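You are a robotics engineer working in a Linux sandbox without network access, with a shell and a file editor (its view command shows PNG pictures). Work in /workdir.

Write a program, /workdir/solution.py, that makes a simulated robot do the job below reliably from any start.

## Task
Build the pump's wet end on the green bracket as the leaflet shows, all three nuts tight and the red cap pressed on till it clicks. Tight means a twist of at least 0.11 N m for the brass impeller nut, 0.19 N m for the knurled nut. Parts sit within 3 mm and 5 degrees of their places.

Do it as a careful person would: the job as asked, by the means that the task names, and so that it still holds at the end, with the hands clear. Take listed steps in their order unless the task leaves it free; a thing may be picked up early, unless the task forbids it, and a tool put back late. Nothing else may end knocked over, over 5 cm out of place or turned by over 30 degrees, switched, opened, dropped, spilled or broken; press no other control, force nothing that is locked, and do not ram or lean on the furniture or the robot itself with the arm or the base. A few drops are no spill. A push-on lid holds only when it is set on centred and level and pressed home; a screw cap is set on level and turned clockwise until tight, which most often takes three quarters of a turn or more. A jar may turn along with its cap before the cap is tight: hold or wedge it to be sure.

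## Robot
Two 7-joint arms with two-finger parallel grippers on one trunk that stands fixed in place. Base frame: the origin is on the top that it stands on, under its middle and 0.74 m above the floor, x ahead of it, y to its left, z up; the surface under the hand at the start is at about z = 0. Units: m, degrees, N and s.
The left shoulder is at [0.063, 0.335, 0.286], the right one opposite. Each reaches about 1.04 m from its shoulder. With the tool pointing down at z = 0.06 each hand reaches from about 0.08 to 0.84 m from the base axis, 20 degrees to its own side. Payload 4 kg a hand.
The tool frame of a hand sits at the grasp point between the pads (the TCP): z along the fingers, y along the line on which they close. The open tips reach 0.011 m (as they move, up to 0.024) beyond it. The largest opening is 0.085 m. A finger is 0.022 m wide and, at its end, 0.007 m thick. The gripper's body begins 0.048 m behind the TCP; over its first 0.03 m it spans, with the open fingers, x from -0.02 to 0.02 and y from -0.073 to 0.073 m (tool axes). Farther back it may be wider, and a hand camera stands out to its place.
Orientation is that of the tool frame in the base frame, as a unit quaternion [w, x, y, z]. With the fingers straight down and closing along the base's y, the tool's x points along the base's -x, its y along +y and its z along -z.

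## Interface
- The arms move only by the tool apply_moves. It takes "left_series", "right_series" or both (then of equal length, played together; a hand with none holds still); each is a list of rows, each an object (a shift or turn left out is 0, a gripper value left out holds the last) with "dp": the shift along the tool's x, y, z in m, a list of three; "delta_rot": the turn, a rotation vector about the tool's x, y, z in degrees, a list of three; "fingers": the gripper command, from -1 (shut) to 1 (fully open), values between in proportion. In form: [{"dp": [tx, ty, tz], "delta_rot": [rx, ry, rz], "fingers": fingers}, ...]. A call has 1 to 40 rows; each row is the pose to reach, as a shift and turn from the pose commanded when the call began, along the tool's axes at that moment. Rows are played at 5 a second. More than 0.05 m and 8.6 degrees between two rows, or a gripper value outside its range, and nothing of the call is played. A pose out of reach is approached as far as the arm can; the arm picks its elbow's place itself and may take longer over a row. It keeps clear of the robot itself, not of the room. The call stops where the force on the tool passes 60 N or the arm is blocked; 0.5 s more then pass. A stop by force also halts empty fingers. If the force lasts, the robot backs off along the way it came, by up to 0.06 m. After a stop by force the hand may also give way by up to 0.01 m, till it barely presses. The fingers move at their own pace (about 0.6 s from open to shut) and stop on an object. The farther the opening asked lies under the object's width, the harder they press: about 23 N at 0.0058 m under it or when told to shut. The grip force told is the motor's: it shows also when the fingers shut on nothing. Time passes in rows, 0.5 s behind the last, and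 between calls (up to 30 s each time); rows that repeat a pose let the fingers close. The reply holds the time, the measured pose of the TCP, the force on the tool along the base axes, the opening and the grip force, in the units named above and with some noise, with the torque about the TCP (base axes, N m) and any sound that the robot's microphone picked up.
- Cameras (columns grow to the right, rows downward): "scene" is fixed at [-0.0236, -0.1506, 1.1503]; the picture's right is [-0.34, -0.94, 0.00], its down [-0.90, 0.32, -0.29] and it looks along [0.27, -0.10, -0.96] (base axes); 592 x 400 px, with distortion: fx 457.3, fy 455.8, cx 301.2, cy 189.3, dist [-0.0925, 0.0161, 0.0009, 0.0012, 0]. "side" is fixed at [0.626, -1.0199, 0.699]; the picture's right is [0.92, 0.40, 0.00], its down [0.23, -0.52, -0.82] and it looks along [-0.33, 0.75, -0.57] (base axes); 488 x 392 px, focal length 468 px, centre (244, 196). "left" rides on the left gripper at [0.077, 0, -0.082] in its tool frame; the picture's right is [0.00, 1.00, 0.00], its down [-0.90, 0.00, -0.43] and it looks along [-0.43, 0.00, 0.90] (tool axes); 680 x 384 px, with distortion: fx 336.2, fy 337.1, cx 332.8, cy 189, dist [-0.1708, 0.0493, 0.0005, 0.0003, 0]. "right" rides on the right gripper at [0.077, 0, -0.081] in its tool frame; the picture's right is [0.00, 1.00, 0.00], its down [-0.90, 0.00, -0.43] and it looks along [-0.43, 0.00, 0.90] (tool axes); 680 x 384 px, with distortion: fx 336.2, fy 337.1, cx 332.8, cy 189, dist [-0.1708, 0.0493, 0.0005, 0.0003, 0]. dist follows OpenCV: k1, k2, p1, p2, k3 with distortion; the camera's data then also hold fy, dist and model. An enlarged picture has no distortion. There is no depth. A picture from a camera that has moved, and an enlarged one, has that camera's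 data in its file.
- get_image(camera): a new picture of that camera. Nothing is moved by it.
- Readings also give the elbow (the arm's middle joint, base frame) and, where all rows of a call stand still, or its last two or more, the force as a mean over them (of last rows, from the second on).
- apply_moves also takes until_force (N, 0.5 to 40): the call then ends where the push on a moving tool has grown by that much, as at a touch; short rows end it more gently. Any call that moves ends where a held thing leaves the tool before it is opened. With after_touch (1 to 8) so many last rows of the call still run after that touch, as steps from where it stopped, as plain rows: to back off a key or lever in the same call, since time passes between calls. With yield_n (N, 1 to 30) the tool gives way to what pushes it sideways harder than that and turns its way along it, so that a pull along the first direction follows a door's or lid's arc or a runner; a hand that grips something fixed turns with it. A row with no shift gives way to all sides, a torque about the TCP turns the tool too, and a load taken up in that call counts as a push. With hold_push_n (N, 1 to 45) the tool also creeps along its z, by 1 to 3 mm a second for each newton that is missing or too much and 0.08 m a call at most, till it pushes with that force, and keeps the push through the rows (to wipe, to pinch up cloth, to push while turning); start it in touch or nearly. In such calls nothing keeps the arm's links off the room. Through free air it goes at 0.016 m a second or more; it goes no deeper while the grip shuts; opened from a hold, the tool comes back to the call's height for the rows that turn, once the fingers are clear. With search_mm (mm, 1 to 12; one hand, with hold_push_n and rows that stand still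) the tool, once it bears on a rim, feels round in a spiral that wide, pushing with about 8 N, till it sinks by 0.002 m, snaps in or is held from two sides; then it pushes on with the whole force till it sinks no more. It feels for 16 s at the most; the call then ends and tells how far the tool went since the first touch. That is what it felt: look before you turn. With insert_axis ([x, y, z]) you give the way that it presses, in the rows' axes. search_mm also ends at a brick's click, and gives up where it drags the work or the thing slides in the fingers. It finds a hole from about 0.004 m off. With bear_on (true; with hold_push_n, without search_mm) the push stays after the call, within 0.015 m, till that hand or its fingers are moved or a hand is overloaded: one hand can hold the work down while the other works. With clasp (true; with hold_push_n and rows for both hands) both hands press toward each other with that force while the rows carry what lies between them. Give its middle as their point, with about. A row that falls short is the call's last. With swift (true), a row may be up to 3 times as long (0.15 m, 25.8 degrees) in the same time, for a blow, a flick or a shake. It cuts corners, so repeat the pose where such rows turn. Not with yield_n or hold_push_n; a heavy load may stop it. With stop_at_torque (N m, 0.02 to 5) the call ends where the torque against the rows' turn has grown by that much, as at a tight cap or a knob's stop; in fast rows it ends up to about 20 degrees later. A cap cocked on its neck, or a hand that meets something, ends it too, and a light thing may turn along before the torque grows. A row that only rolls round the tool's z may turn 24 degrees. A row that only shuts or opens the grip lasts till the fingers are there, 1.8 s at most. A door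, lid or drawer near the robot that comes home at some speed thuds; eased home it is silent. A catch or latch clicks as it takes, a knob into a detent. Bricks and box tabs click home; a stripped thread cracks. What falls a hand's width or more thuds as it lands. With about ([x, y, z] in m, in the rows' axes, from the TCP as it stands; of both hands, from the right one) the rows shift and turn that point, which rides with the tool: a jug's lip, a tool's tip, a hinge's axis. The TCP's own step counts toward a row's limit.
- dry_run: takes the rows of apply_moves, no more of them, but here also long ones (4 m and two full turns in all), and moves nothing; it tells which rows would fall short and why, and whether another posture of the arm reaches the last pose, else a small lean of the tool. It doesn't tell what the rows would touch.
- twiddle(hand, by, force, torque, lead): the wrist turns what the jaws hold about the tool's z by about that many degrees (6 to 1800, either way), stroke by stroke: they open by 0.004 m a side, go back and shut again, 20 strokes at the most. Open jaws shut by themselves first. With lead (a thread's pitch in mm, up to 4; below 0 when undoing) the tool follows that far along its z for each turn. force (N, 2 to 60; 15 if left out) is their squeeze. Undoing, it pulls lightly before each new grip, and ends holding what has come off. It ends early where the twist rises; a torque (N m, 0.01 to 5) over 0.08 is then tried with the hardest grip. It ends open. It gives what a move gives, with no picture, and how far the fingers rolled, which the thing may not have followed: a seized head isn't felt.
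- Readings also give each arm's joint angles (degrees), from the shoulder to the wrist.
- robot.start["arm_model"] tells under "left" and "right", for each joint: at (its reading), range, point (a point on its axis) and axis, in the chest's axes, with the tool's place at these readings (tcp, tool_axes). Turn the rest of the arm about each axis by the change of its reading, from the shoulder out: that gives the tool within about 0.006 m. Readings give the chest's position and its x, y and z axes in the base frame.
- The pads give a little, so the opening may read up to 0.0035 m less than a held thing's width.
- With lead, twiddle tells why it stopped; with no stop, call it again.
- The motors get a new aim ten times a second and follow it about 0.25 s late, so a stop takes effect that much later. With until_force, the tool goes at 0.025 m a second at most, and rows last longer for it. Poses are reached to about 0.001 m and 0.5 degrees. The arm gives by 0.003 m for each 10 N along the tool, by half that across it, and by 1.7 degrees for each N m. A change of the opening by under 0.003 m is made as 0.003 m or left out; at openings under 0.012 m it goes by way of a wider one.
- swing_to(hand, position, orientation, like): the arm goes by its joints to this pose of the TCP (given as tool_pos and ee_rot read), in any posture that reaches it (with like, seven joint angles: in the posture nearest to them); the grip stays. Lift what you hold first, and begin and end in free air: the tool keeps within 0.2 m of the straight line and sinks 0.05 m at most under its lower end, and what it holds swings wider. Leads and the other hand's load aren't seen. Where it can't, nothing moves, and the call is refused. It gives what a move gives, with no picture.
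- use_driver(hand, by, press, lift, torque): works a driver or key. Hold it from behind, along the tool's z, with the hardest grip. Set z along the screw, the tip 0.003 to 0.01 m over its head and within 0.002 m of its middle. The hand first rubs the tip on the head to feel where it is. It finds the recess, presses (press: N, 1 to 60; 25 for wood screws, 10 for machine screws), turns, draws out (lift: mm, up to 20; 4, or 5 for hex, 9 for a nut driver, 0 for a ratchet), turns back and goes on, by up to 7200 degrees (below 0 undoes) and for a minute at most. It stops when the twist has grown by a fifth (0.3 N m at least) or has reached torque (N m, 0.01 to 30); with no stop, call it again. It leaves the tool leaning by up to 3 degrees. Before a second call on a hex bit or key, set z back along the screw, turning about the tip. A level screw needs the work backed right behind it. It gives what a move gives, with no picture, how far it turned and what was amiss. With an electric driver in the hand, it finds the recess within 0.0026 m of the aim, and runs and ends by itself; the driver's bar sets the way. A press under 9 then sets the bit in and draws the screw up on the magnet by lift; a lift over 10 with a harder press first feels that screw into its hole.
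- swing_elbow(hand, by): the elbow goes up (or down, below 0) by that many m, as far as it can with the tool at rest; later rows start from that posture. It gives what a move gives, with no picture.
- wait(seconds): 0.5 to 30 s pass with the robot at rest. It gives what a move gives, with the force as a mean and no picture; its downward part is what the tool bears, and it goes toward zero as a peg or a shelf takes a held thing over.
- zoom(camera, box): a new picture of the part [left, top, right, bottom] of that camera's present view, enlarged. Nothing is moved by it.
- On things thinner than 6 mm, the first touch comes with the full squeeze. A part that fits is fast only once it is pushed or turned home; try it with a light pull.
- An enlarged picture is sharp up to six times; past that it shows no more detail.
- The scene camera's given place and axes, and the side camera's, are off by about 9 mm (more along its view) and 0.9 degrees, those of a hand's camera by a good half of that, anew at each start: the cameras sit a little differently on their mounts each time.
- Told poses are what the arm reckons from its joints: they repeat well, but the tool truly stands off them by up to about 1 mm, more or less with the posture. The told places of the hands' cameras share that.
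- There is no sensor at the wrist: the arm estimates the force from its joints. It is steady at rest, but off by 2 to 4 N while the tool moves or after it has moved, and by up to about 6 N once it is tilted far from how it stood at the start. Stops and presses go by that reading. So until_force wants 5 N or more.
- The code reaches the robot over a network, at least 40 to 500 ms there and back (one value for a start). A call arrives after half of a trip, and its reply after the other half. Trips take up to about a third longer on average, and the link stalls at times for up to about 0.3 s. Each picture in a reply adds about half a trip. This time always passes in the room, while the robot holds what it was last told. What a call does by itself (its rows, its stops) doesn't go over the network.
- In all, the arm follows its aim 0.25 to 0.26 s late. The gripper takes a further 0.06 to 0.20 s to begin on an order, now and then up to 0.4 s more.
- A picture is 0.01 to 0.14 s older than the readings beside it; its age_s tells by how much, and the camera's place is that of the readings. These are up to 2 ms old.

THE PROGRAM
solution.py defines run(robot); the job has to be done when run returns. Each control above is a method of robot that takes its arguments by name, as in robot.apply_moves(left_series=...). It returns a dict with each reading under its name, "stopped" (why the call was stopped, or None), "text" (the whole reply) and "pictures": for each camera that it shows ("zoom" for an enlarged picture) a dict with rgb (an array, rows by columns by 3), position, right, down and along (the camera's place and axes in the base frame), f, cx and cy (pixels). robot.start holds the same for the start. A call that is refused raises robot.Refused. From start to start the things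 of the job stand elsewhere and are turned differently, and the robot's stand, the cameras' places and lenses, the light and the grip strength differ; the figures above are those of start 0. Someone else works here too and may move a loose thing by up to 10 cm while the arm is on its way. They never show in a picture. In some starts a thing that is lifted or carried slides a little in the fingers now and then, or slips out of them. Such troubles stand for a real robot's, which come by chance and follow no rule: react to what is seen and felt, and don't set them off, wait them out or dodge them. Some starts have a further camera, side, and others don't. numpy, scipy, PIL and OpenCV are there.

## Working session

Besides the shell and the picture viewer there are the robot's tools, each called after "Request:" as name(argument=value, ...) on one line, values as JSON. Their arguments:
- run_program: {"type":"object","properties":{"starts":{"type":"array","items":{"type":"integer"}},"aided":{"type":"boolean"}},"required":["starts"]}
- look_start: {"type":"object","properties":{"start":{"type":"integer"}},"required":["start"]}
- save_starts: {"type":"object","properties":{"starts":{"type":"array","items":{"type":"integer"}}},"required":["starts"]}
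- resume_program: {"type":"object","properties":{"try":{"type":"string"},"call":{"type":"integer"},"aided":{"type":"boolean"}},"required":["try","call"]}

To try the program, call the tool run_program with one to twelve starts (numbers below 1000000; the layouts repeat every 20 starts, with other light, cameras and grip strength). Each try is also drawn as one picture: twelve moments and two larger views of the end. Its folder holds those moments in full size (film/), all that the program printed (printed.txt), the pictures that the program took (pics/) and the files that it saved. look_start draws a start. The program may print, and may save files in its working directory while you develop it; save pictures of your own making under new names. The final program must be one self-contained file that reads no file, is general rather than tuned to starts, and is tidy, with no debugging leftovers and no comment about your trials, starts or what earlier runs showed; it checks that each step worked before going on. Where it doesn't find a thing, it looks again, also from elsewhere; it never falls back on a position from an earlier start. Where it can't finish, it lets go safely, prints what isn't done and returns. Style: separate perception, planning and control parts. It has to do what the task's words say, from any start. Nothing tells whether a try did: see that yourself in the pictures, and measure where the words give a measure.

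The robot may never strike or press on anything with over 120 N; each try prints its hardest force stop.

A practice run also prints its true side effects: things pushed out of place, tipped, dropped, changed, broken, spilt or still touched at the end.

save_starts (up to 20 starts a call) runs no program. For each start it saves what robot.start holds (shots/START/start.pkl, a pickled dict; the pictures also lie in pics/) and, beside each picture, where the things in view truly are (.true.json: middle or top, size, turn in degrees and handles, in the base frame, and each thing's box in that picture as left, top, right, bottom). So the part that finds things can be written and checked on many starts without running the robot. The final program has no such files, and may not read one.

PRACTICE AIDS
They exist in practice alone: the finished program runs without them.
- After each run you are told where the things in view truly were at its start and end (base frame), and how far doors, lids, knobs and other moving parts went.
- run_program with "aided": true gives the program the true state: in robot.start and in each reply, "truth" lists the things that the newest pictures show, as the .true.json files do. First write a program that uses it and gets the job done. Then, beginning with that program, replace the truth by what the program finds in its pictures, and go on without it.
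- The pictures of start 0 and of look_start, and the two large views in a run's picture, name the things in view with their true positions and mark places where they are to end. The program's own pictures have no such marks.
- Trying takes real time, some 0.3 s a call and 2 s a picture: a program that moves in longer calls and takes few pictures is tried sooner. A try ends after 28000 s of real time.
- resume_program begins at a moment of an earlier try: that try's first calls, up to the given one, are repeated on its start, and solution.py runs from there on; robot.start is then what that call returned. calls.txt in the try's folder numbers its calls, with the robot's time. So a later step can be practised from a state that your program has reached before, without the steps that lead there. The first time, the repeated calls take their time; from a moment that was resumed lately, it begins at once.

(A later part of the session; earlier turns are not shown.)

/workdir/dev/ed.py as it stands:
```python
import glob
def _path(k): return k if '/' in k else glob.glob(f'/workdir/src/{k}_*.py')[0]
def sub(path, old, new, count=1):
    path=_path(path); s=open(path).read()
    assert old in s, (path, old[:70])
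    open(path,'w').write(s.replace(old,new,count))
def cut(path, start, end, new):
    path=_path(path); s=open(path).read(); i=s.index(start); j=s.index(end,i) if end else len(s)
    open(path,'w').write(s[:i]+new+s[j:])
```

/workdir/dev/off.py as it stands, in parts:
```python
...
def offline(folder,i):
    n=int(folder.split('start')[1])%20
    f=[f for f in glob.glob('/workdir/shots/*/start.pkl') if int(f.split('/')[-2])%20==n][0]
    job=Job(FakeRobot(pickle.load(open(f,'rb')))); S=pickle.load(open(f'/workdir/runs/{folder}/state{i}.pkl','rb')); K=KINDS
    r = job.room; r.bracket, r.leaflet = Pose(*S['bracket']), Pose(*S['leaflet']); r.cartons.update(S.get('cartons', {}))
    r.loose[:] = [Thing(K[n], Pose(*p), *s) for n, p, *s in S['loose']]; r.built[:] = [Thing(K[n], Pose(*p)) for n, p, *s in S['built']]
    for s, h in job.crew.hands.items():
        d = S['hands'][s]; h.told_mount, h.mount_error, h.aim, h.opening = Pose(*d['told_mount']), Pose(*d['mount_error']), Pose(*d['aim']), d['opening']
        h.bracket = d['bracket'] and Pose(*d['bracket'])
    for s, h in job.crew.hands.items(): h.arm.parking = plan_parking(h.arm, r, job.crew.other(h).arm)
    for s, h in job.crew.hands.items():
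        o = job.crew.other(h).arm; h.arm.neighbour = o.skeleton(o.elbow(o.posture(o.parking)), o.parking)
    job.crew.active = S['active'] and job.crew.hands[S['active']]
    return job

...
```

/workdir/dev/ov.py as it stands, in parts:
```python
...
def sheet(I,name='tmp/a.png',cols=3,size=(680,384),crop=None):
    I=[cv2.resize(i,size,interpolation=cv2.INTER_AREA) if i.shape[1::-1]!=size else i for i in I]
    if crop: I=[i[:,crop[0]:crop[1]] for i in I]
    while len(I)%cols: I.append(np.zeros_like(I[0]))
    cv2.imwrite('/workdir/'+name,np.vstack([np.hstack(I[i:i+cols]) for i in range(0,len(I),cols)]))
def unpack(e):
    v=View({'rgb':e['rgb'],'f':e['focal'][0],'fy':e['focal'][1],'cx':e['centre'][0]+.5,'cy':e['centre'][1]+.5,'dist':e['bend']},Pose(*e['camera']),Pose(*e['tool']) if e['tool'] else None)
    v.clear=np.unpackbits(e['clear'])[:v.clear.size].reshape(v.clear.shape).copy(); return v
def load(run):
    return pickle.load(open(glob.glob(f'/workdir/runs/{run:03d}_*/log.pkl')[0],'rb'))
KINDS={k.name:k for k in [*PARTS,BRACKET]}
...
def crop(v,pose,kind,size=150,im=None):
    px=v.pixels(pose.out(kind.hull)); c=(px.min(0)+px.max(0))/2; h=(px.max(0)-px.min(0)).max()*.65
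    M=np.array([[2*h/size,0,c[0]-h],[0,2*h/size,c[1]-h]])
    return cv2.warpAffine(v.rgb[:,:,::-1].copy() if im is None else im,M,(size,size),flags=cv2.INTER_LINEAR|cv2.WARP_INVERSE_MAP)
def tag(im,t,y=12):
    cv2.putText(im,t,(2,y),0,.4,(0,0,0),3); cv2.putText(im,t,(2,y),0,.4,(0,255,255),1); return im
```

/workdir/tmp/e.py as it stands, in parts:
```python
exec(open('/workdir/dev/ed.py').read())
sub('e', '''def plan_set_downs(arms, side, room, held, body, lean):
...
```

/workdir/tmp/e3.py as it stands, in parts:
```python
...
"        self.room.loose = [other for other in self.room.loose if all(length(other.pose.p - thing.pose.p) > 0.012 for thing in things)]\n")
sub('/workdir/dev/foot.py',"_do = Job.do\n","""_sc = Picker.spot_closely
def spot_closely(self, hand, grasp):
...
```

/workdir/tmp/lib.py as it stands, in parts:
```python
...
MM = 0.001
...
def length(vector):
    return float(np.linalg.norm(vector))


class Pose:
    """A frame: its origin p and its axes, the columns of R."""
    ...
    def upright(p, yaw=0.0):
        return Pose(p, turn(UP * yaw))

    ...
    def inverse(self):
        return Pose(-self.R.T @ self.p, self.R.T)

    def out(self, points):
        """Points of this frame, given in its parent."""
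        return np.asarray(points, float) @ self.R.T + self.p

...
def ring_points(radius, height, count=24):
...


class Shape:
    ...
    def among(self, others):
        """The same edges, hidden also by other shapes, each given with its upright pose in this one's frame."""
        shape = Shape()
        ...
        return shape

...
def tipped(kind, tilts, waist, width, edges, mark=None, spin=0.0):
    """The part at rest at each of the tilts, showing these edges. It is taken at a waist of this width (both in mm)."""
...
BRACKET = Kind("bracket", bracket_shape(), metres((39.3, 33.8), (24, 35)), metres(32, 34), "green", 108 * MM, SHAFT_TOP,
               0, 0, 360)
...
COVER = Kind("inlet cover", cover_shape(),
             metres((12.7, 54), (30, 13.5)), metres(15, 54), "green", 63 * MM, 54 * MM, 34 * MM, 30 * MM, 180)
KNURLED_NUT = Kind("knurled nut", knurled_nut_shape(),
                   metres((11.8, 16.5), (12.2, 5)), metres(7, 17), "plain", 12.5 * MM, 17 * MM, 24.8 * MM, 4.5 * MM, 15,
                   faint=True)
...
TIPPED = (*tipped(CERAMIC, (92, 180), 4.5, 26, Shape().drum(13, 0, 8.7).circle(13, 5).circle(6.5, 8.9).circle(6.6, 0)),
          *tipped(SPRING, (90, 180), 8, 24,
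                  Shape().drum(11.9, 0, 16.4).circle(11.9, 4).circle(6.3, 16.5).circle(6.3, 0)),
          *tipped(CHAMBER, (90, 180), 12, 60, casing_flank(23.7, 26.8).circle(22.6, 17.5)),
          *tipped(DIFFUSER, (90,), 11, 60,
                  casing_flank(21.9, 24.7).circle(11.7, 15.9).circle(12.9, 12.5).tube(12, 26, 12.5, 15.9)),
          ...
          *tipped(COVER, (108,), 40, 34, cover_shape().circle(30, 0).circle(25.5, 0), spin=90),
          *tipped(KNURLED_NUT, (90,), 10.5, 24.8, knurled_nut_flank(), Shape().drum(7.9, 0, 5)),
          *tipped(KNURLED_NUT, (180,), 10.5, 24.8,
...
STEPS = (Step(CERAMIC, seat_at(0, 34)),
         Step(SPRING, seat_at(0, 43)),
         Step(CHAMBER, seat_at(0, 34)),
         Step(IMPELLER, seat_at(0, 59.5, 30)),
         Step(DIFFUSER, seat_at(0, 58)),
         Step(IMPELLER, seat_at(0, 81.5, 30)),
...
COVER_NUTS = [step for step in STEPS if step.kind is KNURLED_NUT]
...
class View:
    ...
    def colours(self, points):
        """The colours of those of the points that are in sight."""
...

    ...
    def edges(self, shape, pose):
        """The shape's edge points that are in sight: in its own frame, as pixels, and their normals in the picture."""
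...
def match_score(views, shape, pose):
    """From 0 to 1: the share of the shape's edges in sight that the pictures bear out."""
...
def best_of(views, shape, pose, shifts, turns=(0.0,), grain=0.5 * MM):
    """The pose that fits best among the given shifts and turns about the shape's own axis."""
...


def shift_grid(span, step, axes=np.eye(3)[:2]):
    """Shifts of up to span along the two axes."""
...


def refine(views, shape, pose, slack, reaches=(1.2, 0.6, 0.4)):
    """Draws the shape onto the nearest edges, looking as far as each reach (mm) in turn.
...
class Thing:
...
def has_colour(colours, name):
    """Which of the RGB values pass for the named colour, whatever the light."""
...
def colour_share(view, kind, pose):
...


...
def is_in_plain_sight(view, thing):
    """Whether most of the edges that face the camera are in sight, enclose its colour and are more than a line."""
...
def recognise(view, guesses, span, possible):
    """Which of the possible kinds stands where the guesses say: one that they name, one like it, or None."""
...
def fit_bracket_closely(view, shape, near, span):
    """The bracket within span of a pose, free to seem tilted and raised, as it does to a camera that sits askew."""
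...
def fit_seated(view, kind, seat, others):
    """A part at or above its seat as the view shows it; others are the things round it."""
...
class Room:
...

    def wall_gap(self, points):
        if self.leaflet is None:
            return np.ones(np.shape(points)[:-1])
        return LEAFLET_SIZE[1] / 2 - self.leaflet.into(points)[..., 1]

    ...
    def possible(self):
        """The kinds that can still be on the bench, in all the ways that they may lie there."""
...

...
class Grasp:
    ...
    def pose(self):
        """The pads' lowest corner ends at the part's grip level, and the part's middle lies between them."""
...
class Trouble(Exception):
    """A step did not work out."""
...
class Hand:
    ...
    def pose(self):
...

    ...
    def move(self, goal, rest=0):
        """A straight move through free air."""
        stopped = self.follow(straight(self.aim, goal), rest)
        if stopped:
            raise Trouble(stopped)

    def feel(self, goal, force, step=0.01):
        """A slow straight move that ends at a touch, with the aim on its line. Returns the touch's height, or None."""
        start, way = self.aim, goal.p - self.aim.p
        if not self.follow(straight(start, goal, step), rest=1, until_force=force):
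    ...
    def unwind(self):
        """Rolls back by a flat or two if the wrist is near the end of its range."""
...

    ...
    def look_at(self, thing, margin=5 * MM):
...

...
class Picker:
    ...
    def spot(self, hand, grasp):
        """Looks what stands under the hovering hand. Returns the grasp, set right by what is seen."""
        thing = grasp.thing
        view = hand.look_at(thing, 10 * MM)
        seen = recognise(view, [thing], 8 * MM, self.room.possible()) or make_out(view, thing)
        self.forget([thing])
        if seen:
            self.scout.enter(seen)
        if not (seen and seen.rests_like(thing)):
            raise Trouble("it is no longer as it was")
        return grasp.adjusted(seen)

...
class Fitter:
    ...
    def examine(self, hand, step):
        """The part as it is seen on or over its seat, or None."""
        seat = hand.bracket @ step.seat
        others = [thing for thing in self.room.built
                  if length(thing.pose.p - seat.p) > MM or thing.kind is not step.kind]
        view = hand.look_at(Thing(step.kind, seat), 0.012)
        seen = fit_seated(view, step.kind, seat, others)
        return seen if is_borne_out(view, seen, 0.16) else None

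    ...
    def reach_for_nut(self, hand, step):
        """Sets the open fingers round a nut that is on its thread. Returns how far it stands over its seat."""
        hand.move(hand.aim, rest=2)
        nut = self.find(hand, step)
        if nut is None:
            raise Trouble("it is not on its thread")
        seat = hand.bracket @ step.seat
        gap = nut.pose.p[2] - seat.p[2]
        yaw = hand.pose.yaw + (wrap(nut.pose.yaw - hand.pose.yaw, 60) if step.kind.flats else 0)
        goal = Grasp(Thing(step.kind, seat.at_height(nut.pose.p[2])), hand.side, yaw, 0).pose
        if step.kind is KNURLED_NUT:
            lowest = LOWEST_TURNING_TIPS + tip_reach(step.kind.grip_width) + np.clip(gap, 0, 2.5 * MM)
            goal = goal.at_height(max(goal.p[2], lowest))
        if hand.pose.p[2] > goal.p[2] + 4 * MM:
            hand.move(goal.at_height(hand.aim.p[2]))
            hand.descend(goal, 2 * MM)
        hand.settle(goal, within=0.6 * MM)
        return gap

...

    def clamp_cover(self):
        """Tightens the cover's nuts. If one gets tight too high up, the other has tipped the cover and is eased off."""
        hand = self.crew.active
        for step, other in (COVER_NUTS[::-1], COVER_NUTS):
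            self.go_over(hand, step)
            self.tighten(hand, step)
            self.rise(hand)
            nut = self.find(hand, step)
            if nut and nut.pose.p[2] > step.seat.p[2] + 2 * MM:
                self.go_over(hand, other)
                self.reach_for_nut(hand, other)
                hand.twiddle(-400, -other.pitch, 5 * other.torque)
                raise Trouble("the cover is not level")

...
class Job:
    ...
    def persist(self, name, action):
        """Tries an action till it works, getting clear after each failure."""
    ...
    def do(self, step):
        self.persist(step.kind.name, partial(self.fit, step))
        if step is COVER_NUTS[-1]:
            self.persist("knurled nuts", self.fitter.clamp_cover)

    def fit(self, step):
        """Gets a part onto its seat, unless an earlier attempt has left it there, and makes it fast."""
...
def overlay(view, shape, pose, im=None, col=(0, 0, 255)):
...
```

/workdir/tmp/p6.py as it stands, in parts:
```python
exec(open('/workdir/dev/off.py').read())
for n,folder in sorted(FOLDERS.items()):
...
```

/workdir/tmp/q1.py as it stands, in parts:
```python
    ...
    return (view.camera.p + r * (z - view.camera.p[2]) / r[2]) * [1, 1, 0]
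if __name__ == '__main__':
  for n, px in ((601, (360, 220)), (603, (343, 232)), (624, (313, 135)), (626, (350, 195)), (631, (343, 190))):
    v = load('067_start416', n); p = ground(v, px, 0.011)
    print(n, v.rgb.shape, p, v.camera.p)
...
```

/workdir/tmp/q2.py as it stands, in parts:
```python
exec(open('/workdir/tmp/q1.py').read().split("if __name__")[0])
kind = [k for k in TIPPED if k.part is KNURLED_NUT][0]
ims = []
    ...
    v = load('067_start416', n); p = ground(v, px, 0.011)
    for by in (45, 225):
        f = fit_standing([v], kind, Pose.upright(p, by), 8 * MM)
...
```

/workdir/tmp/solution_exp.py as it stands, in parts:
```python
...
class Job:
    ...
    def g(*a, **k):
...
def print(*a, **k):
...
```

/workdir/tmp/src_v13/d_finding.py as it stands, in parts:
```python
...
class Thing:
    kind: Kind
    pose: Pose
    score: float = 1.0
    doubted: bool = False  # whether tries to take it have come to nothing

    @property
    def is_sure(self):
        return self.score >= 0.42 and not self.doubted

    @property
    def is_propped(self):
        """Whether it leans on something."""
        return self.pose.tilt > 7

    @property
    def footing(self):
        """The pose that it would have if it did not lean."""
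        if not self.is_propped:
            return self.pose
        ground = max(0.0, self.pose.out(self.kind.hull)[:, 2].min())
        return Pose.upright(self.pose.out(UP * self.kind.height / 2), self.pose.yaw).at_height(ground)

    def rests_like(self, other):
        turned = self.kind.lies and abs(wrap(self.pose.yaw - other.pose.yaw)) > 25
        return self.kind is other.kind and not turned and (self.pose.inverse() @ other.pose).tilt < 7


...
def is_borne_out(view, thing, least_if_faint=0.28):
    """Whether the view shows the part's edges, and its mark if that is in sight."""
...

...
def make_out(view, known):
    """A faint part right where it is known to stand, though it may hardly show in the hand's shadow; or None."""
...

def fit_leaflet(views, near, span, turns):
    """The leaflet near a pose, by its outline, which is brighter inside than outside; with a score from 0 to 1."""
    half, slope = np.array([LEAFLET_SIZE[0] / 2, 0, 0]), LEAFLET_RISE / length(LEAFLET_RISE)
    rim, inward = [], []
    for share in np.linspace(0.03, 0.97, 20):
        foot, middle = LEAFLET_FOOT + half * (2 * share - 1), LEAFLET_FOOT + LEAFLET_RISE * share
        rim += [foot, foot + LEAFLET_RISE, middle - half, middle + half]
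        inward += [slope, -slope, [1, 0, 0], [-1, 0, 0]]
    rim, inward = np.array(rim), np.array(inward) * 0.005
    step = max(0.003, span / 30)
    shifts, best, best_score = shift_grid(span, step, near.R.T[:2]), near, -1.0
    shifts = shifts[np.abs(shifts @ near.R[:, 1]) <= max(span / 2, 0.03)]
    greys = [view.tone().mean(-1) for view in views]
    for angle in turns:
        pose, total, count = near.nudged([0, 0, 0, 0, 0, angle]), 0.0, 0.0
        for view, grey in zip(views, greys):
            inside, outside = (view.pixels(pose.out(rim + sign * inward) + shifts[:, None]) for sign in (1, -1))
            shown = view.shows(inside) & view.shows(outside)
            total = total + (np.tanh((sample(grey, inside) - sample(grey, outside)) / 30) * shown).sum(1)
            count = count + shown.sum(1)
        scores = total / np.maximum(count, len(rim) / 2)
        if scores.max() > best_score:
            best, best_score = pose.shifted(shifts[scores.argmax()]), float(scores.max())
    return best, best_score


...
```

View /workdir/tmp/a.png

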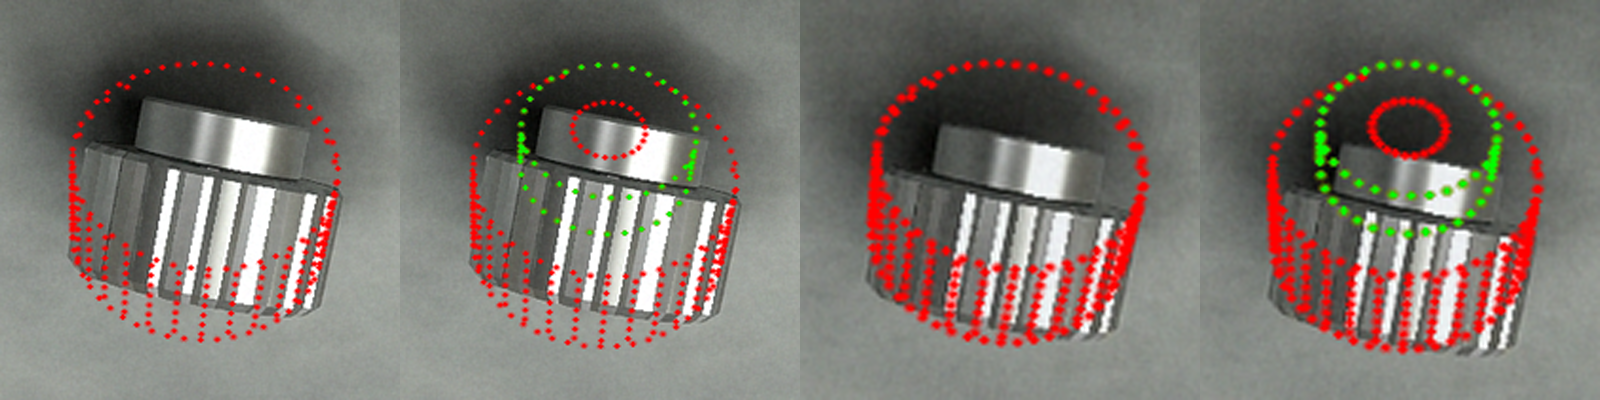

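```bash
cd /workdir && cp -r src tmp/src_v13b && python - <<'P'
exec(open('/workdir/dev/ed.py').read())
sub('b','*tipped(KNURLED_NUT, (90,), 10.5','*tipped(KNURLED_NUT, (48, 90), 10.5')
P
cat src/[a-z]_*.py dev/dbg.py > tmp/lib.py; python tmp/q1.py | grep -v "^    90\|^    180" | head -24; sed -i 's/for by in (45, 225)/for by in (225,)/' tmp/q2.py; python tmp/q2.py; cat dev/ov.py; ls runs/*/log.pkl | wc -l; du -shc runs/*/log.pkl | tail -1; grep -n "built" src/*.py
```

```text
601 (385, 680, 3) [ 0.28 -0.14  0.  ] [ 0.36 -0.06  0.11]
    0 [ 281.3 -138.2    0.1] 2 0.2 mark None None plain True borne False
    48 [ 282.6 -132.9   -0.1] 19 0.16 mark None 0.0 plain True borne False
    48 [ 276.8 -143.2   -0. ] 53 0.38 mark None 0.0 plain True borne True
    48 [ 278.5 -141.8   -0.6] -152 0.54 mark True 0.58 plain True borne True
    48 [ 278.5 -141.    -0.4] -141 0.41 mark True 0.35 plain True borne True
603 (385, 680, 3) [ 0.28 -0.14  0.  ] [ 0.36 -0.06  0.11]
    0 [ 279.6 -139.4   -0. ] 13 0.24 mark None None plain True borne False
    48 [ 282.5 -132.9   -0.2] 21 0.18 mark None 0.0 plain True borne False
    48 [ 276.9 -143.1   -0. ] 53 0.41 mark None 0.0 plain True borne True
    48 [ 278.7 -141.7   -0.3] -154 0.54 mark True 0.56 plain True borne True
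    48 [ 278.8 -141.    -0.3] -143 0.47 mark True 0.37 plain True borne True
624 (385, 680, 3) [ 0.45 -0.03  0.  ] [0.48 0.03 0.16]
    0 [454.4 -26.6   0.4] 5 0.68 mark None None plain True borne True
    48 [455.7 -26.7  -0.1] 36 0.28 mark None 0.0 plain True borne True
    48 [455.1 -26.1  -0.2] 59 0.34 mark None 0.0 plain True borne True
    48 [452.4 -29.3  -0. ] 170 0.24 mark None 0.62 plain True borne False
    48 [453.3 -30.   -0.3] -70 0.28 mark None 0.6 plain True borne True
626 (385, 680, 3) [ 0.45 -0.03  0.  ] [0.48 0.03 0.16]
    0 [454.4 -26.6   0.2] 5 0.69 mark None None plain True borne True
    48 [455.4 -26.4  -0.1] 47 0.34 mark None 0.0 plain True borne True
    48 [454.2 -25.9  -0.4] 75 0.34 mark None 0.0 plain True borne True
    48 [452.4 -29.6  -0.4] -143 0.32 mark None 0.52 plain True borne True
    48 [453.5 -29.9  -0.2] -76 0.28 mark None 0.59 plain True borne False
import glob,pickle,sys
src='\n\n'.join(open(f).read() for f in sorted(glob.glob(__import__('os').environ.get('SRC','/workdir/src')+'/[a-z]_*.py')))
exec(compile(src,'solution','exec'))
np.set_printoptions(legacy='1.25',suppress=True,precision=2,linewidth=170)
def overlay(view,shape,pose,im=None,col=(0,0,255),mask=True):
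    if im is None:
        im=view.rgb[:,:,::-1].copy()
        if mask:
            cs,_=cv2.findContours(1-view.clear,cv2.RETR_LIST,cv2.CHAIN_APPROX_SIMPLE); cv2.drawContours(im,cs,-1,(255,128,0),1)
    if shape is not None:
        _,px,n=view.edges(shape,pose)
        for p in px: cv2.circle(im,(int(p[0]*16),int(p[1]*16)),14,col,-1,cv2.LINE_AA,4)
    return im
def sheet(I,name='tmp/a.png',cols=3,size=(680,384),crop=None):
    I=[cv2.resize(i,size,interpolation=cv2.INTER_AREA) if i.shape[1::-1]!=size else i for i in I]
    if crop: I=[i[:,crop[0]:crop[1]] for i in I]
    while len(I)%cols: I.append(np.zeros_like(I[0]))
    cv2.imwrite('/workdir/'+name,np.vstack([np.hstack(I[i:i+cols]) for i in range(0,len(I),cols)]))
def unpack(e):
    v=View({'rgb':e['rgb'],'f':e['focal'][0],'fy':e['focal'][1],'cx':e['centre'][0]+.5,'cy':e['centre'][1]+.5,'dist':e['bend']},Pose(*e['camera']),Pose(*e['tool']) if e['tool'] else None)
    v.clear=np.unpackbits(e['clear'])[:v.clear.size].reshape(v.clear.shape).copy(); return v
def load(run):
    return pickle.load(open(glob.glob(f'/workdir/runs/{run:03d}_*/log.pkl')[0],'rb'))
KINDS={k.name:k for k in [*PARTS,BRACKET]}
def label(im,t):
    im=im.copy(); cv2.putText(im,t,(125,16),0,.5,(0,0,0),3); cv2.putText(im,t,(125,16),0,.5,(0,255,255),1); return im
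def loadall(run):
    out=[]
    for f in sorted(glob.glob(f'/workdir/runs/{run:03d}_*/log.pkl')):
        for e in pickle.load(open(f,'rb')): e['start']=int(f.split('start')[1].split('/')[0]); out.append(e)
    return out
def crop(v,pose,kind,size=150,im=None):
    px=v.pixels(pose.out(kind.hull)); c=(px.min(0)+px.max(0))/2; h=(px.max(0)-px.min(0)).max()*.65
    M=np.array([[2*h/size,0,c[0]-h],[0,2*h/size,c[1]-h]])
    return cv2.warpAffine(v.rgb[:,:,::-1].copy() if im is None else im,M,(size,size),flags=cv2.INTER_LINEAR|cv2.WARP_INVERSE_MAP)
def tag(im,t,y=12):
    cv2.putText(im,t,(2,y),0,.4,(0,0,0),3); cv2.putText(im,t,(2,y),0,.4,(0,255,255),1); return im
151
17G	total
src/e_planning.py:120:        self.built = []
src/e_planning.py:139:    def unbuilt(self, kind):
src/e_planning.py:140:        return sum(step.kind is kind for step in STEPS) - sum(thing.kind is kind for thing in self.built)
src/e_planning.py:145:                if self.unbuilt(kind.part) and (kind in PARTS or kind.part in self.upset)]
src/e_planning.py:155:        for thing in [Thing(BRACKET, self.bracket)] + self.built + self.loose:
src/g_crew.py:154:        return BRACKET.shape.among([(thing.kind.shape, bracket.inverse() @ thing.pose) for thing in self.room.built])
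src/g_crew.py:196:        for thing in [Thing(BRACKET, self.room.bracket)] + self.room.built:
src/g_crew.py:204:        """How many parts of a kind are neither built in nor known to be on the bench."""
src/g_crew.py:205:        return self.room.unbuilt(kind) - len(self.room.known(kind))
src/g_crew.py:219:        for top, kind in product([TopView(self.mask(view)) for view in views], filter(self.room.unbuilt, PARTS)):
src/g_crew.py:244:        if thing.is_sure and len(others) >= self.room.unbuilt(thing.kind) > 0:
src/h_job.py:258:        others = [thing for thing in self.room.built
src/h_job.py:423:        self.room.built.append(Thing(step.kind, hand.bracket @ step.seat))
src/h_job.py:450:    print("Not done: " + ", ".join(step.kind.name for step in left) + "." if left else "The wet end is built.")
```

View /workdir/tmp/a.png

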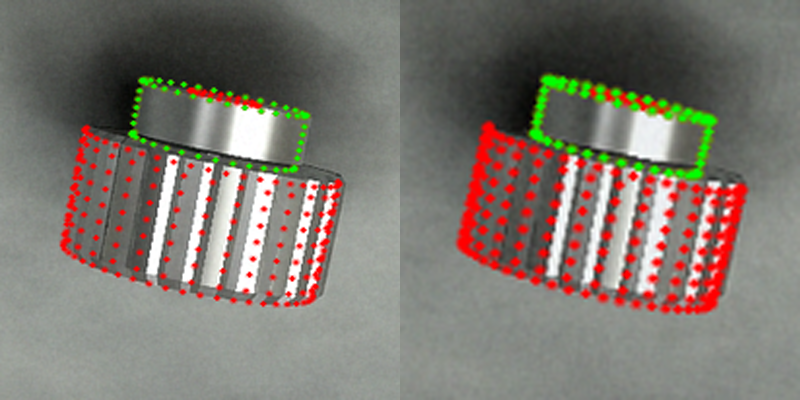

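```bash
cd /workdir && cat > tmp/q3.py <<'P'
exec(open('/workdir/dev/ov.py').read())
rec, seat = [], []
for f in sorted(glob.glob('/workdir/runs/0[2-6]*/log.pkl')):
    try: L = pickle.load(open(f, 'rb'))
    except Exception: continue
    for e in L:
        e['run'] = f.split('/')[-2]
        if e['tag'] == 'rec' and e.get('kind') == 'knurled nut' and e.get('lie'): rec.append(e)
        if e['tag'] == 'seated' and e['kind'] in ('knurled nut', 'brass nut', 'red cap') and int(e['run'][:3]) >= 30: seat.append(e)
print(len(rec), len(seat))
pickle.dump(rec, open('/workdir/tmp/krec.pkl', 'wb')); pickle.dump(seat, open('/workdir/tmp/kseat.pkl', 'wb'))
P
time python tmp/q3.py
cat > tmp/q4.py <<'P'
exec(open('/workdir/dev/ov.py').read())
new = [KNURLED_NUT] + [k for k in TIPPED if k.part is KNURLED_NUT]
old = [k for k in new if round(k.attitude.tilt) != 48]
def d(t): return None if t is None else (round(t.kind.attitude.tilt), round(t.score, 2))
ims = []
D = pickle.load(open(sys.argv[1], 'rb'))
for e in D[::int(sys.argv[2])]:
    v = unpack(e); g = [Thing(KNURLED_NUT, Pose.upright(Pose(*e['guesses'][0][1]).p, Pose(*e['guesses'][0][1]).yaw))]
    b = recognise(v, g, 8 * MM, new)
    if b and round(b.kind.attitude.tilt) == 48:
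        a = recognise(v, g, 8 * MM, old)
        print(e['run'], e.get('real'), d(a), d(b), flush=True)
        ims.append(tag(crop(v, b.pose, KNURLED_NUT, 160), f"{len(ims)} {d(a)} {b.score:.2f}"))
if ims: sheet(ims, sys.argv[3], 8, (160, 160))
P
(time python tmp/q4.py tmp/knurl.pkl 1 tmp/a.png > tmp/oa.txt) 2>&1 | grep real & python tmp/q4.py tmp/krec.pkl 1 tmp/b.png > tmp/ob.txt; wait; cat tmp/oa.txt; echo; cat tmp/ob.txt
```

```text
93 960
real	6m12.580s
s/042_start110 False None (48, 0.31)

041_start84 None (0, 0.31) (48, 0.42)
041_start84 None (90, 0.29) (48, 0.31)
041_start84 None (90, 0.41) (48, 0.48)
041_start88 None (90, 0.41) (48, 0.42)
041_start88 None (90, 0.29) (48, 0.36)
041_start88 None (90, 0.28) (48, 0.35)
041_start88 None (90, 0.34) (48, 0.39)
041_start88 None (90, 0.29) (48, 0.36)
041_start88 None None (48, 0.53)
real	0m35.544s
user	0m1.480s
sys	0m3.821s
```

View /workdir/tmp/b.png

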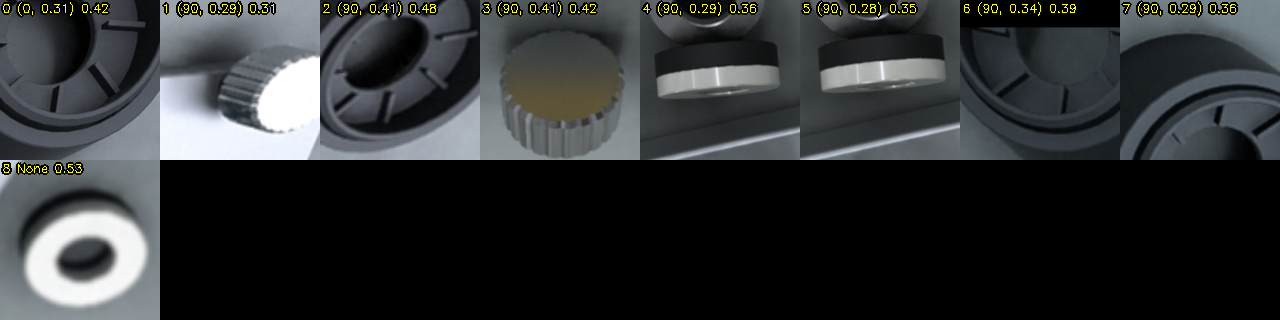

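```bash
cd /workdir && cat > tmp/q5.py <<'P'
exec(open('/workdir/dev/ov.py').read())
D = pickle.load(open('/workdir/tmp/kseat.pkl', 'rb'))
rows = []
for e in D:
    k = KINDS[e['kind']]; v = unpack(e); t = Thing(k, Pose(*e['pose']), e['score'])
    rows.append((e['kind'], e['score'], colour_share(v, k, t.pose), is_in_plain_sight(v, t), e, len(v.colours(t.pose.out(ring_points(*k.face))))))
ims = []
for name in ('knurled nut', 'brass nut', 'red cap'):
    R = [r for r in rows if r[0] == name and r[1] > (0.16 if name[0] == 'k' else 0.42)]
    print(name, len(R), 'colour low', np.sort([r[2] for r in R])[:14].round(2), 'not plain', sum(not r[3] for r in R), 'score low', np.sort([r[1] for r in R])[:10].round(2))
    for r in sorted(R, key=lambda r: r[2])[:8]:
        e = r[4]; ims.append(tag(crop(unpack(e), Pose(*e['pose']), KINDS[name], 160), f"s{r[1]:.2f} c{r[2]:.2f} n{r[5]}"))
sheet(ims, 'tmp/c.png', 8, (160, 160))
P
python tmp/q5.py
```

```text
knurled nut 615 colour low [1. 1. 1. 1. 1. 1. 1. 1. 1. 1. 1. 1. 1. 1.] not plain 0 score low [0.16 0.17 0.18 0.19 0.2  0.2  0.21 0.22 0.22 0.22]
brass nut 274 colour low [0.96 1.   1.   1.   1.   1.   1.   1.   1.   1.   1.   1.   1.   1.  ] not plain 0 score low [0.47 0.48 0.48 0.5  0.51 0.51 0.51 0.53 0.53 0.53]
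red cap 69 colour low [1. 1. 1. 1. 1. 1. 1. 1. 1. 1. 1. 1. 1. 1.] not plain 0 score low [0.73 0.73 0.74 0.74 0.74 0.75 0.75 0.76 0.76 0.76]
```

View /workdir/tmp/c.png

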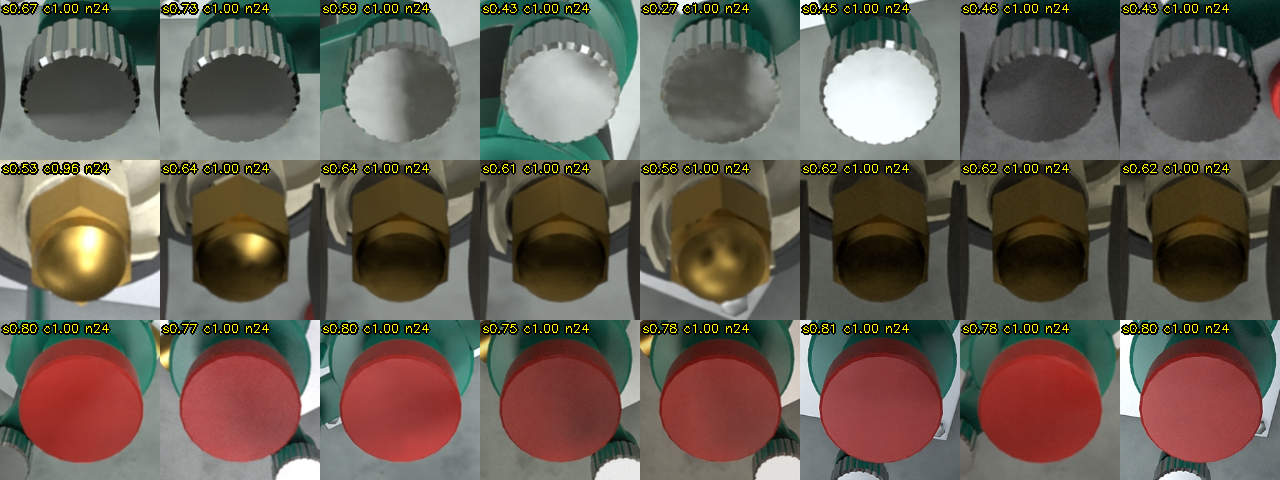

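```bash
cd /workdir && cat > tmp/q6.py <<'P'
exec(open('/workdir/tmp/q1.py').read().split("if __name__")[0])
B = Pose.upright([0.32, 0.1, 0], -90)
built = [Thing(s.kind, B @ s.seat) for s in STEPS[:11]]
shape = BRACKET.shape.among([(t.kind.shape, B.inverse() @ t.pose) for t in built])
v = load('067_start416', 658)
seen = fit_bracket_closely(v, shape, B, 0.015); print(seen.pose.p, seen.pose.yaw, seen.score)
step = STEPS[11]; print((B @ step.seat).p)
ims = []
for n in (653, 656, 658, 660, 665, 672, 677, 679, 681, 689, 699):
    v = load('067_start416', n)
    cover = B @ STEPS[9].seat
    S = COVER.shape
    pose = best_of([v], S, cover, shift_grid(10 * MM, 0.5 * MM)); pose = refine([v], S, pose, [2, 2, 2, 0, 0, 1])
    b = pose @ STEPS[9].seat.inverse()
    others = [Thing(s.kind, b @ s.seat) for s in STEPS[:11]]
    t = fit_seated(v, KNURLED_NUT, b @ step.seat, others)
    pts = v.edges(t.kind.shape, t.pose)[0]; inside = v.colours(t.pose.out(0.85 * pts + 0.15 * pts.mean(0)))
    print(n, round(match_score([v], S, pose), 2), 'nut', round(t.score, 2), 'dz', round((t.pose.p - (b @ step.seat).p)[2] * 1e3, 1), 'colour', round(colour_share(v, t.kind, t.pose), 2), 'inside', round(has_colour(inside, 'plain').mean(), 2), is_in_plain_sight(v, t))
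    ims.append(cv2.resize(overlay(v, t.kind.shape, t.pose), (400, 226), interpolation=cv2.INTER_AREA))
ims.append(ims[0] * 0)
cv2.imwrite('/workdir/tmp/a.png', np.vstack([np.hstack(ims[i:i + 4]) for i in (0, 4, 8)]))
P
python tmp/q6.py
```

```text
[0.32 0.1  0.  ] -89.74906064896939 0.6811822200507915
[0.32 0.15 0.12]
653 0.61 nut 0.06 dz -2.8 colour 0.79 inside 0.61 True
656 0.54 nut 0.08 dz -2.2 colour 0.54 inside 0.38 False
658 0.55 nut 0.09 dz -1.0 colour 0.29 inside 0.46 False
660 0.51 nut 0.08 dz -2.4 colour 0.62 inside 0.5 False
665 0.61 nut 0.17 dz -1.1 colour 0.75 inside 0.7 True
672 0.5 nut 0.07 dz -2.8 colour 0.5 inside 0.34 False
677 0.54 nut 0.08 dz 0.5 colour 0.38 inside 0.43 False
679 0.47 nut 0.08 dz -1.6 colour 0.67 inside 0.52 True
681 0.62 nut 0.16 dz 0.6 colour 0.83 inside 0.62 True
689 0.53 nut 0.08 dz 17.3 colour 1.0 inside 0.84 True
699 0.51 nut 0.07 dz -2.8 colour 0.5 inside 0.34 False
```

View /workdir/tmp/a.png

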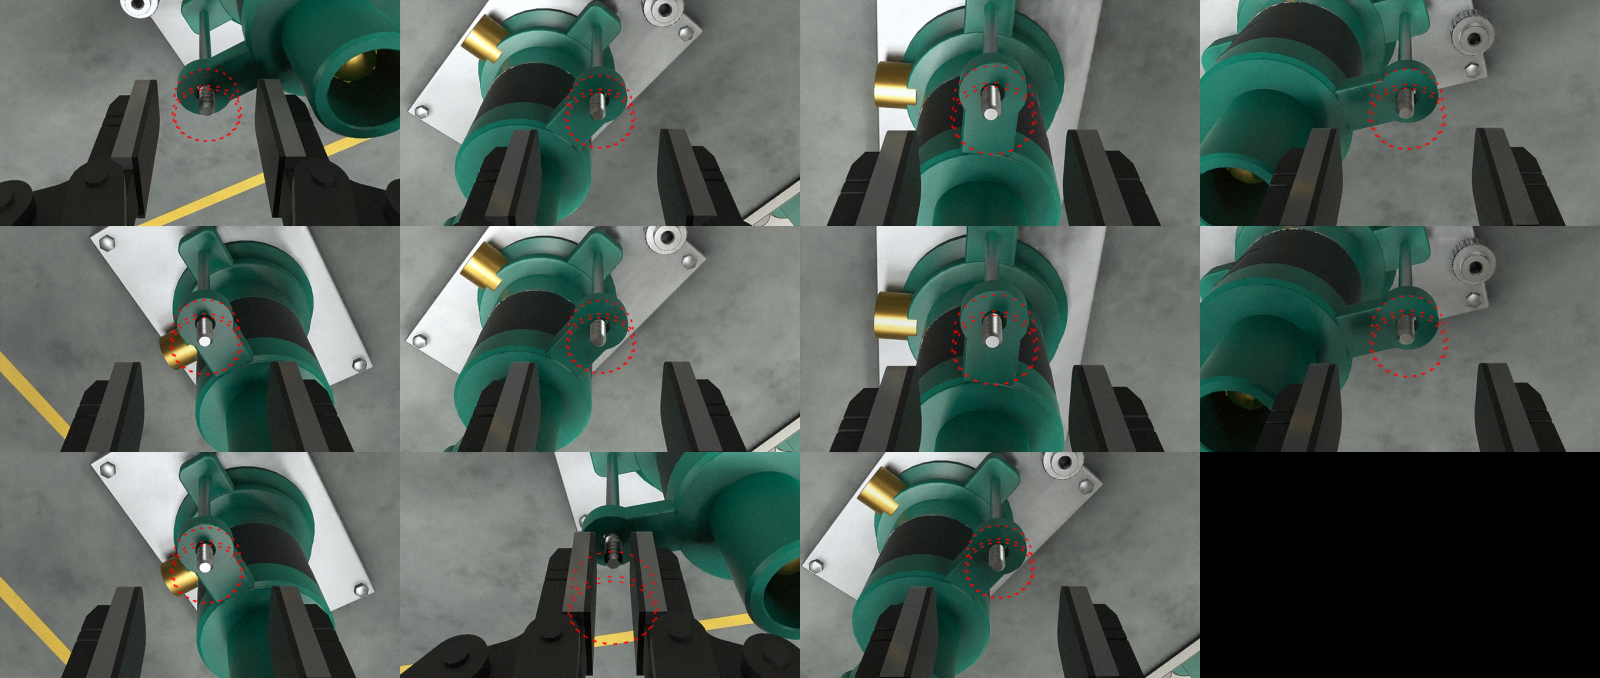

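```bash
cd /workdir && python - <<'P'
exec(open('/workdir/dev/ov.py').read())
D = [e for e in pickle.load(open('/workdir/tmp/kseat.pkl', 'rb')) if e['kind']=='knurled nut']
G=[]
for e in D:
    v=unpack(e); p=Pose(*e['pose']); c=v.colours(p.out(ring_points(*KNURLED_NUT.face)))
    G.append((has_colour(c,'green').mean(), e['score'], e['run'], colour_share(v,KNURLED_NUT,p)))
G.sort(reverse=True); print(G[:6]); print(sorted((round(g[1],2), round(g[0],2), round(g[3],2)) for g in G if g[1]<=0.16))
P
sed -i "s/round(has_colour(inside, 'plain').mean(), 2)/round(has_colour(v.colours(t.pose.out(ring_points(*t.kind.face))), 'green').mean(), 2)/" tmp/q6.py; python tmp/q6.py; grep -n "colour_share" src/*.py
```

```text
[(0.041666666666666664, 0.3473859347622036, '059_start222', 1.0), (0.0, 0.851335773186568, '037_start86', 1.0), (0.0, 0.82384049063224, '059_start226', 1.0), (0.0, 0.8144869816548367, '037_start85', 1.0), (0.0, 0.8111112368267509, '053_start200', 1.0), (0.0, 0.8090534622998683, '043_start126', 1.0)]
[(0.13, 0.0, 1.0), (0.16, 0.0, 1.0)]
[0.32 0.1  0.  ] -89.74906064896939 0.6811822200507915
[0.32 0.15 0.12]
653 0.61 nut 0.06 dz -2.8 colour 0.79 inside 0.21 True
656 0.54 nut 0.08 dz -2.2 colour 0.54 inside 0.5 False
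658 0.55 nut 0.09 dz -1.0 colour 0.29 inside 0.88 False
660 0.51 nut 0.08 dz -2.4 colour 0.62 inside 0.38 False
665 0.61 nut 0.17 dz -1.1 colour 0.75 inside 0.62 True
672 0.5 nut 0.07 dz -2.8 colour 0.5 inside 0.54 False
677 0.54 nut 0.08 dz 0.5 colour 0.38 inside 0.88 False
679 0.47 nut 0.08 dz -1.6 colour 0.67 inside 0.38 True
681 0.62 nut 0.16 dz 0.6 colour 0.83 inside 0.58 True
689 0.53 nut 0.08 dz 17.3 colour 1.0 inside 0.0 True
699 0.51 nut 0.07 dz -2.8 colour 0.5 inside 0.5 False
src/d_finding.py:44:def colour_share(view, kind, pose):
src/d_finding.py:94:        return [thing for thing in things if colour_share(self.view, kind, thing.pose) > 0.5][:most]
```

```bash
cd /workdir && grep -a -h " twidd " runs/0[4-6]*/trace.txt | grep -a -o " w=[0-9.]*" | sed 's/ w=//' | awk '{print int($1)}' | sort -n | uniq -c | tr '\n' ';'; grep -a -h " twidd " runs/059*/trace.txt | head -3 | cut -c1-400
```

```text
     14 24;    178 25;      9 27;      6 28;     39 35;    169 36;    177 37;     73 38;  #361 t=695.5 twidd l n=0 {'by': 900.0, 'force': 15, 'torque': 0.13, 'lead': 1.25} p=[367.2, -127.4, 154.6] yaw=45.3 F=[0.9, -1.7, 0.6] w=25.2 q=[42, 44, -26, 75, 19, 66, 65] {'fingers rolled': 900.0, 'strokes': 6}
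  #368 t=768.6 twidd l n=0 {'by': 900.0, 'force': 15, 'torque': 0.13, 'lead': 1.25} p=[367.2, -127.4, 152.1] yaw=44.0 F=[-1.2, -1.5, -0.6] w=25.2 q=[40, 44, -29, 76, 21, 66, 64] {'fingers rolled': 900.0, 'strokes': 6}
  #375 t=799.7 twidd l n=0 {'by': 611.74, 'force': 15, 'torque': 0.13, 'lead': 1.25} p=[367.1, -127.0, 151.6] yaw=72.0 F=[-1.6, -0.3, 0.1] w=24.9 q=[43, 43, -23, 77, 17, 64, 40] {'stopped': 'the twist at the wrist rose to the torque asked for', 'fingers rolled': 175.0, 'strokes': 3}
```

```bash
cd /workdir && python - <<'P'
exec(open('/workdir/dev/ed.py').read())
sub('d','''def colour_share(view, kind, pose):
    colours = view.colours(pose.out(ring_points(*kind.face)))
    return float(has_colour(colours, kind.colour).mean()) if len(colours) >= 6 else 0.0
''','''def colour_share(view, thing, colour):
    """How much of the part's top shows this colour."""
    colours = view.colours(thing.pose.out(ring_points(*thing.kind.face)))
    return float(has_colour(colours, colour).mean()) if len(colours) >= 6 else 0.0
''')
sub('d','colour_share(self.view, kind, thing.pose) > 0.5','colour_share(self.view, thing, kind.colour) > 0.5')
sub('d','''def fit_leaflet(views, near, span, turns):''','''def is_on_the_work(view, thing):
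    """Whether the view bears out a part fitted on its seat. The cover's bare ear is round like a knurled nut, but green."""
    is_the_ear = thing.kind is KNURLED_NUT and colour_share(view, thing, COVER.colour) > 0.15
    return is_borne_out(view, thing, 0.16) and not is_the_ear


def fit_leaflet(views, near, span, turns):''')
sub('d','''"""Whether the view bears out a part fitted on its seat. The cover's bare ear is round like a knurled nut, but green."""''',
 '''"""Whether the view bears out a part on its seat. The cover's bare ear is round like a knurled nut, but green."""''')
sub('e','''        self.built = []
''','''        self.fitted = {}    # for each step that is done, its part
''')
sub('e','''    def wall_gap(self, points):''','''    @property
    def built(self):
        return list(self.fitted.values())

    def wall_gap(self, points):''')
sub('f','''            raise Trouble(stopped)
        self.unwind()
''','''            raise Trouble(stopped)
        if self.width < 0.02:
            raise Trouble("the fingers have found only the bare thread")
        self.unwind()
''')
sub('h','''        seen = recognise(view, [thing], 8 * MM, self.room.possible()) or make_out(view, thing)
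''','''        seen = recognise(view, [thing], 8 * MM, self.room.possible()) or make_out(view, thing)
        if seen and length(seen.pose.p - thing.pose.p) > 3 * MM:
            seen = recognise(hand.look_at(seen, 10 * MM), [seen], 8 * MM, self.room.possible()) or seen
''')
sub('h','''        others = [thing for thing in self.room.built
                  if length(thing.pose.p - seat.p) > MM or thing.kind is not step.kind]
''','''        others = [thing for other, thing in self.room.fitted.items() if other is not step]
''')
sub('h','return seen if is_borne_out(view, seen, 0.16) else None','return seen if is_on_the_work(view, seen) else None')
sub('h','''        if nut is None:
''','''        if nut is None:
            self.room.fitted.pop(step, None)
''')
sub('h','''            self.persist("knurled nuts", self.fitter.clamp_cover)
''','''            self.persist("knurled nuts", self.clamp_cover)

    def clamp_cover(self):
        """Tightens the cover's nuts; one that has been found missing from its stud is first put there."""
        for step in COVER_NUTS:
            if step not in self.room.fitted:
                self.fit(step)
        self.fitter.tighten_cover()
''')
sub('h','''    def clamp_cover(self):
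        """Tightens the cover's nuts. If''','''    def tighten_cover(self):
        """Tightens the cover's nuts. If''')
sub('h','self.room.built.append(Thing(step.kind, hand.bracket @ step.seat))','self.room.fitted[step] = Thing(step.kind, hand.bracket @ step.seat)')
sub('/workdir/dev/foot.py',"r.built[:] = [Thing(K[n], Pose(*p)) for n, p, *s in S['built']]","r.fitted = dict(zip(STEPS, [Thing(K[n], Pose(*p)) for n, p, *s in S['built']]))")
sub('/workdir/dev/off.py',"r.built[:] = [Thing(K[n], Pose(*p)) for n, p, *s in S['built']]","r.fitted = dict(zip(STEPS, [Thing(K[n], Pose(*p)) for n, p, *s in S['built']]))")
P
sed -n 86,96p src/d_finding.py; diff -r src tmp/src_v13 | head -150; cat tmp/drop2.py; cat tmp/knut.sh
```

```text
                  for r, c in zip(rows, columns)]
        return sorted(things, key=lambda thing: -thing.score)

    def candidates(self, kind, least, most=5):
        """Where a part of this kind may stand, going by its circles and its colour."""
        if self.empty:
            return []
        scores = np.mean([self.ring_scores(*ring) for ring in kind.rings], axis=0)
        things = self.peaks(kind, scores, least, kind.rings[0][0] / self.step)[:40]
        return [thing for thing in things if colour_share(self.view, thing, kind.colour) > 0.5][:most]

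diff -r src/b_catalogue.py tmp/src_v13/b_catalogue.py
202c202
<           *tipped(KNURLED_NUT, (48, 90), 10.5, 24.8, knurled_nut_flank(), Shape().drum(7.9, 0, 5)),
---
>           *tipped(KNURLED_NUT, (90,), 10.5, 24.8, knurled_nut_flank(), Shape().drum(7.9, 0, 5)),
diff -r src/d_finding.py tmp/src_v13/d_finding.py
44,47c44,46
< def colour_share(view, thing, colour):
<     """How much of the part's top shows this colour."""
<     colours = view.colours(thing.pose.out(ring_points(*thing.kind.face)))
<     return float(has_colour(colours, colour).mean()) if len(colours) >= 6 else 0.0
---
> def colour_share(view, kind, pose):
>     colours = view.colours(pose.out(ring_points(*kind.face)))
>     return float(has_colour(colours, kind.colour).mean()) if len(colours) >= 6 else 0.0
95c94
<         return [thing for thing in things if colour_share(self.view, thing, kind.colour) > 0.5][:most]
---
>         return [thing for thing in things if colour_share(self.view, kind, thing.pose) > 0.5][:most]
280,285d278
< 
< 
< def is_on_the_work(view, thing):
<     """Whether the view bears out a part on its seat. The cover's bare ear is round like a knurled nut, but green."""
<     is_the_ear = thing.kind is KNURLED_NUT and colour_share(view, thing, COVER.colour) > 0.15
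<     return is_borne_out(view, thing, 0.16) and not is_the_ear
diff -r src/e_planning.py tmp/src_v13/e_planning.py
120c120
<         self.fitted = {}    # for each step that is done, its part
---
>         self.built = []
126,129d125
< 
<     @property
<     def built(self):
<         return list(self.fitted.values())
diff -r src/f_hands.py tmp/src_v13/f_hands.py
238,239d237
<         if self.width < 0.02:
<             raise Trouble("the fingers have found only the bare thread")
diff -r src/h_job.py tmp/src_v13/h_job.py
64,65d63
<         if seen and length(seen.pose.p - thing.pose.p) > 3 * MM:
<             seen = recognise(hand.look_at(seen, 10 * MM), [seen], 8 * MM, self.room.possible()) or seen
260c258,259
<         others = [thing for other, thing in self.room.fitted.items() if other is not step]
---
>         others = [thing for thing in self.room.built
>                   if length(thing.pose.p - seat.p) > MM or thing.kind is not step.kind]
263c262
<         return seen if is_on_the_work(view, seen) else None
---
>         return seen if is_borne_out(view, seen, 0.16) else None
291d289
<             self.room.fitted.pop(step, None)
323c321
<     def tighten_cover(self):
---
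>     def clamp_cover(self):
402,409c400
<             self.persist("knurled nuts", self.clamp_cover)
< 
<     def clamp_cover(self):
<         """Tightens the cover's nuts; one that has been found missing from its stud is first put there."""
<         for step in COVER_NUTS:
<             if step not in self.room.fitted:
<                 self.fit(step)
<         self.fitter.tighten_cover()
---
>             self.persist("knurled nuts", self.fitter.clamp_cover)
432c423
<         self.room.fitted[step] = Thing(step.kind, hand.bracket @ step.seat)
---
>         self.room.built.append(Thing(step.kind, hand.bracket @ step.seat))
# dev only: practise the recovery by letting go of chosen parts over the plate
DROPS = set(globals().get('DROPS') or ())
_line_up = Fitter.line_up
_rng = np.random.default_rng(int(time.time()))
def line_up(self, hand, step):
    i = STEPS.index(step)
    if i in DROPS:
        DROPS.remove(i)
        for _ in range(300):
            p = np.array([_rng.uniform(.045, .095) * _rng.choice([-1, 1]), _rng.uniform(-.06, .06), _rng.uniform(.03, .11)])
            goal = tool_over(hand.held, hand.bracket @ Pose(p), _rng.uniform(0, 360))
            if hand.arm.slack(goal) > 5 and self.room.clearance(goal.out(hand.body)) > 0.012 and self.crew.try_to_go(hand, goal): break
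        hand.let_go()
        _print('DROPPED', step.kind.name, (p * 1e3).round())
        raise Trouble('it left the fingers')
    return _line_up(self, hand, step)
Fitter.line_up = line_up
for r in "$@"; do echo -n "${r:5} "; awk '/=== step 10/,/=== step 12/' $r/trace.txt | grep -a -E "twidd|seated|Trouble|===" | sed -E "s/.*twidd.*'by': ([-0-9]+).*'torque': ([0-9.]+).*q=\[[^]]*\] (\{'stopped': '(.))?.*rolled': ([-0-9]+).*/[\1@\2 \4\5]/; s/.*seated.* off \[[^,]*,[^,]*, ([^]]*)\].*/\1/; s/Trouble.*/TROUBLE/; s/===.*/|/" | tr '\n' ' '; echo; done
```

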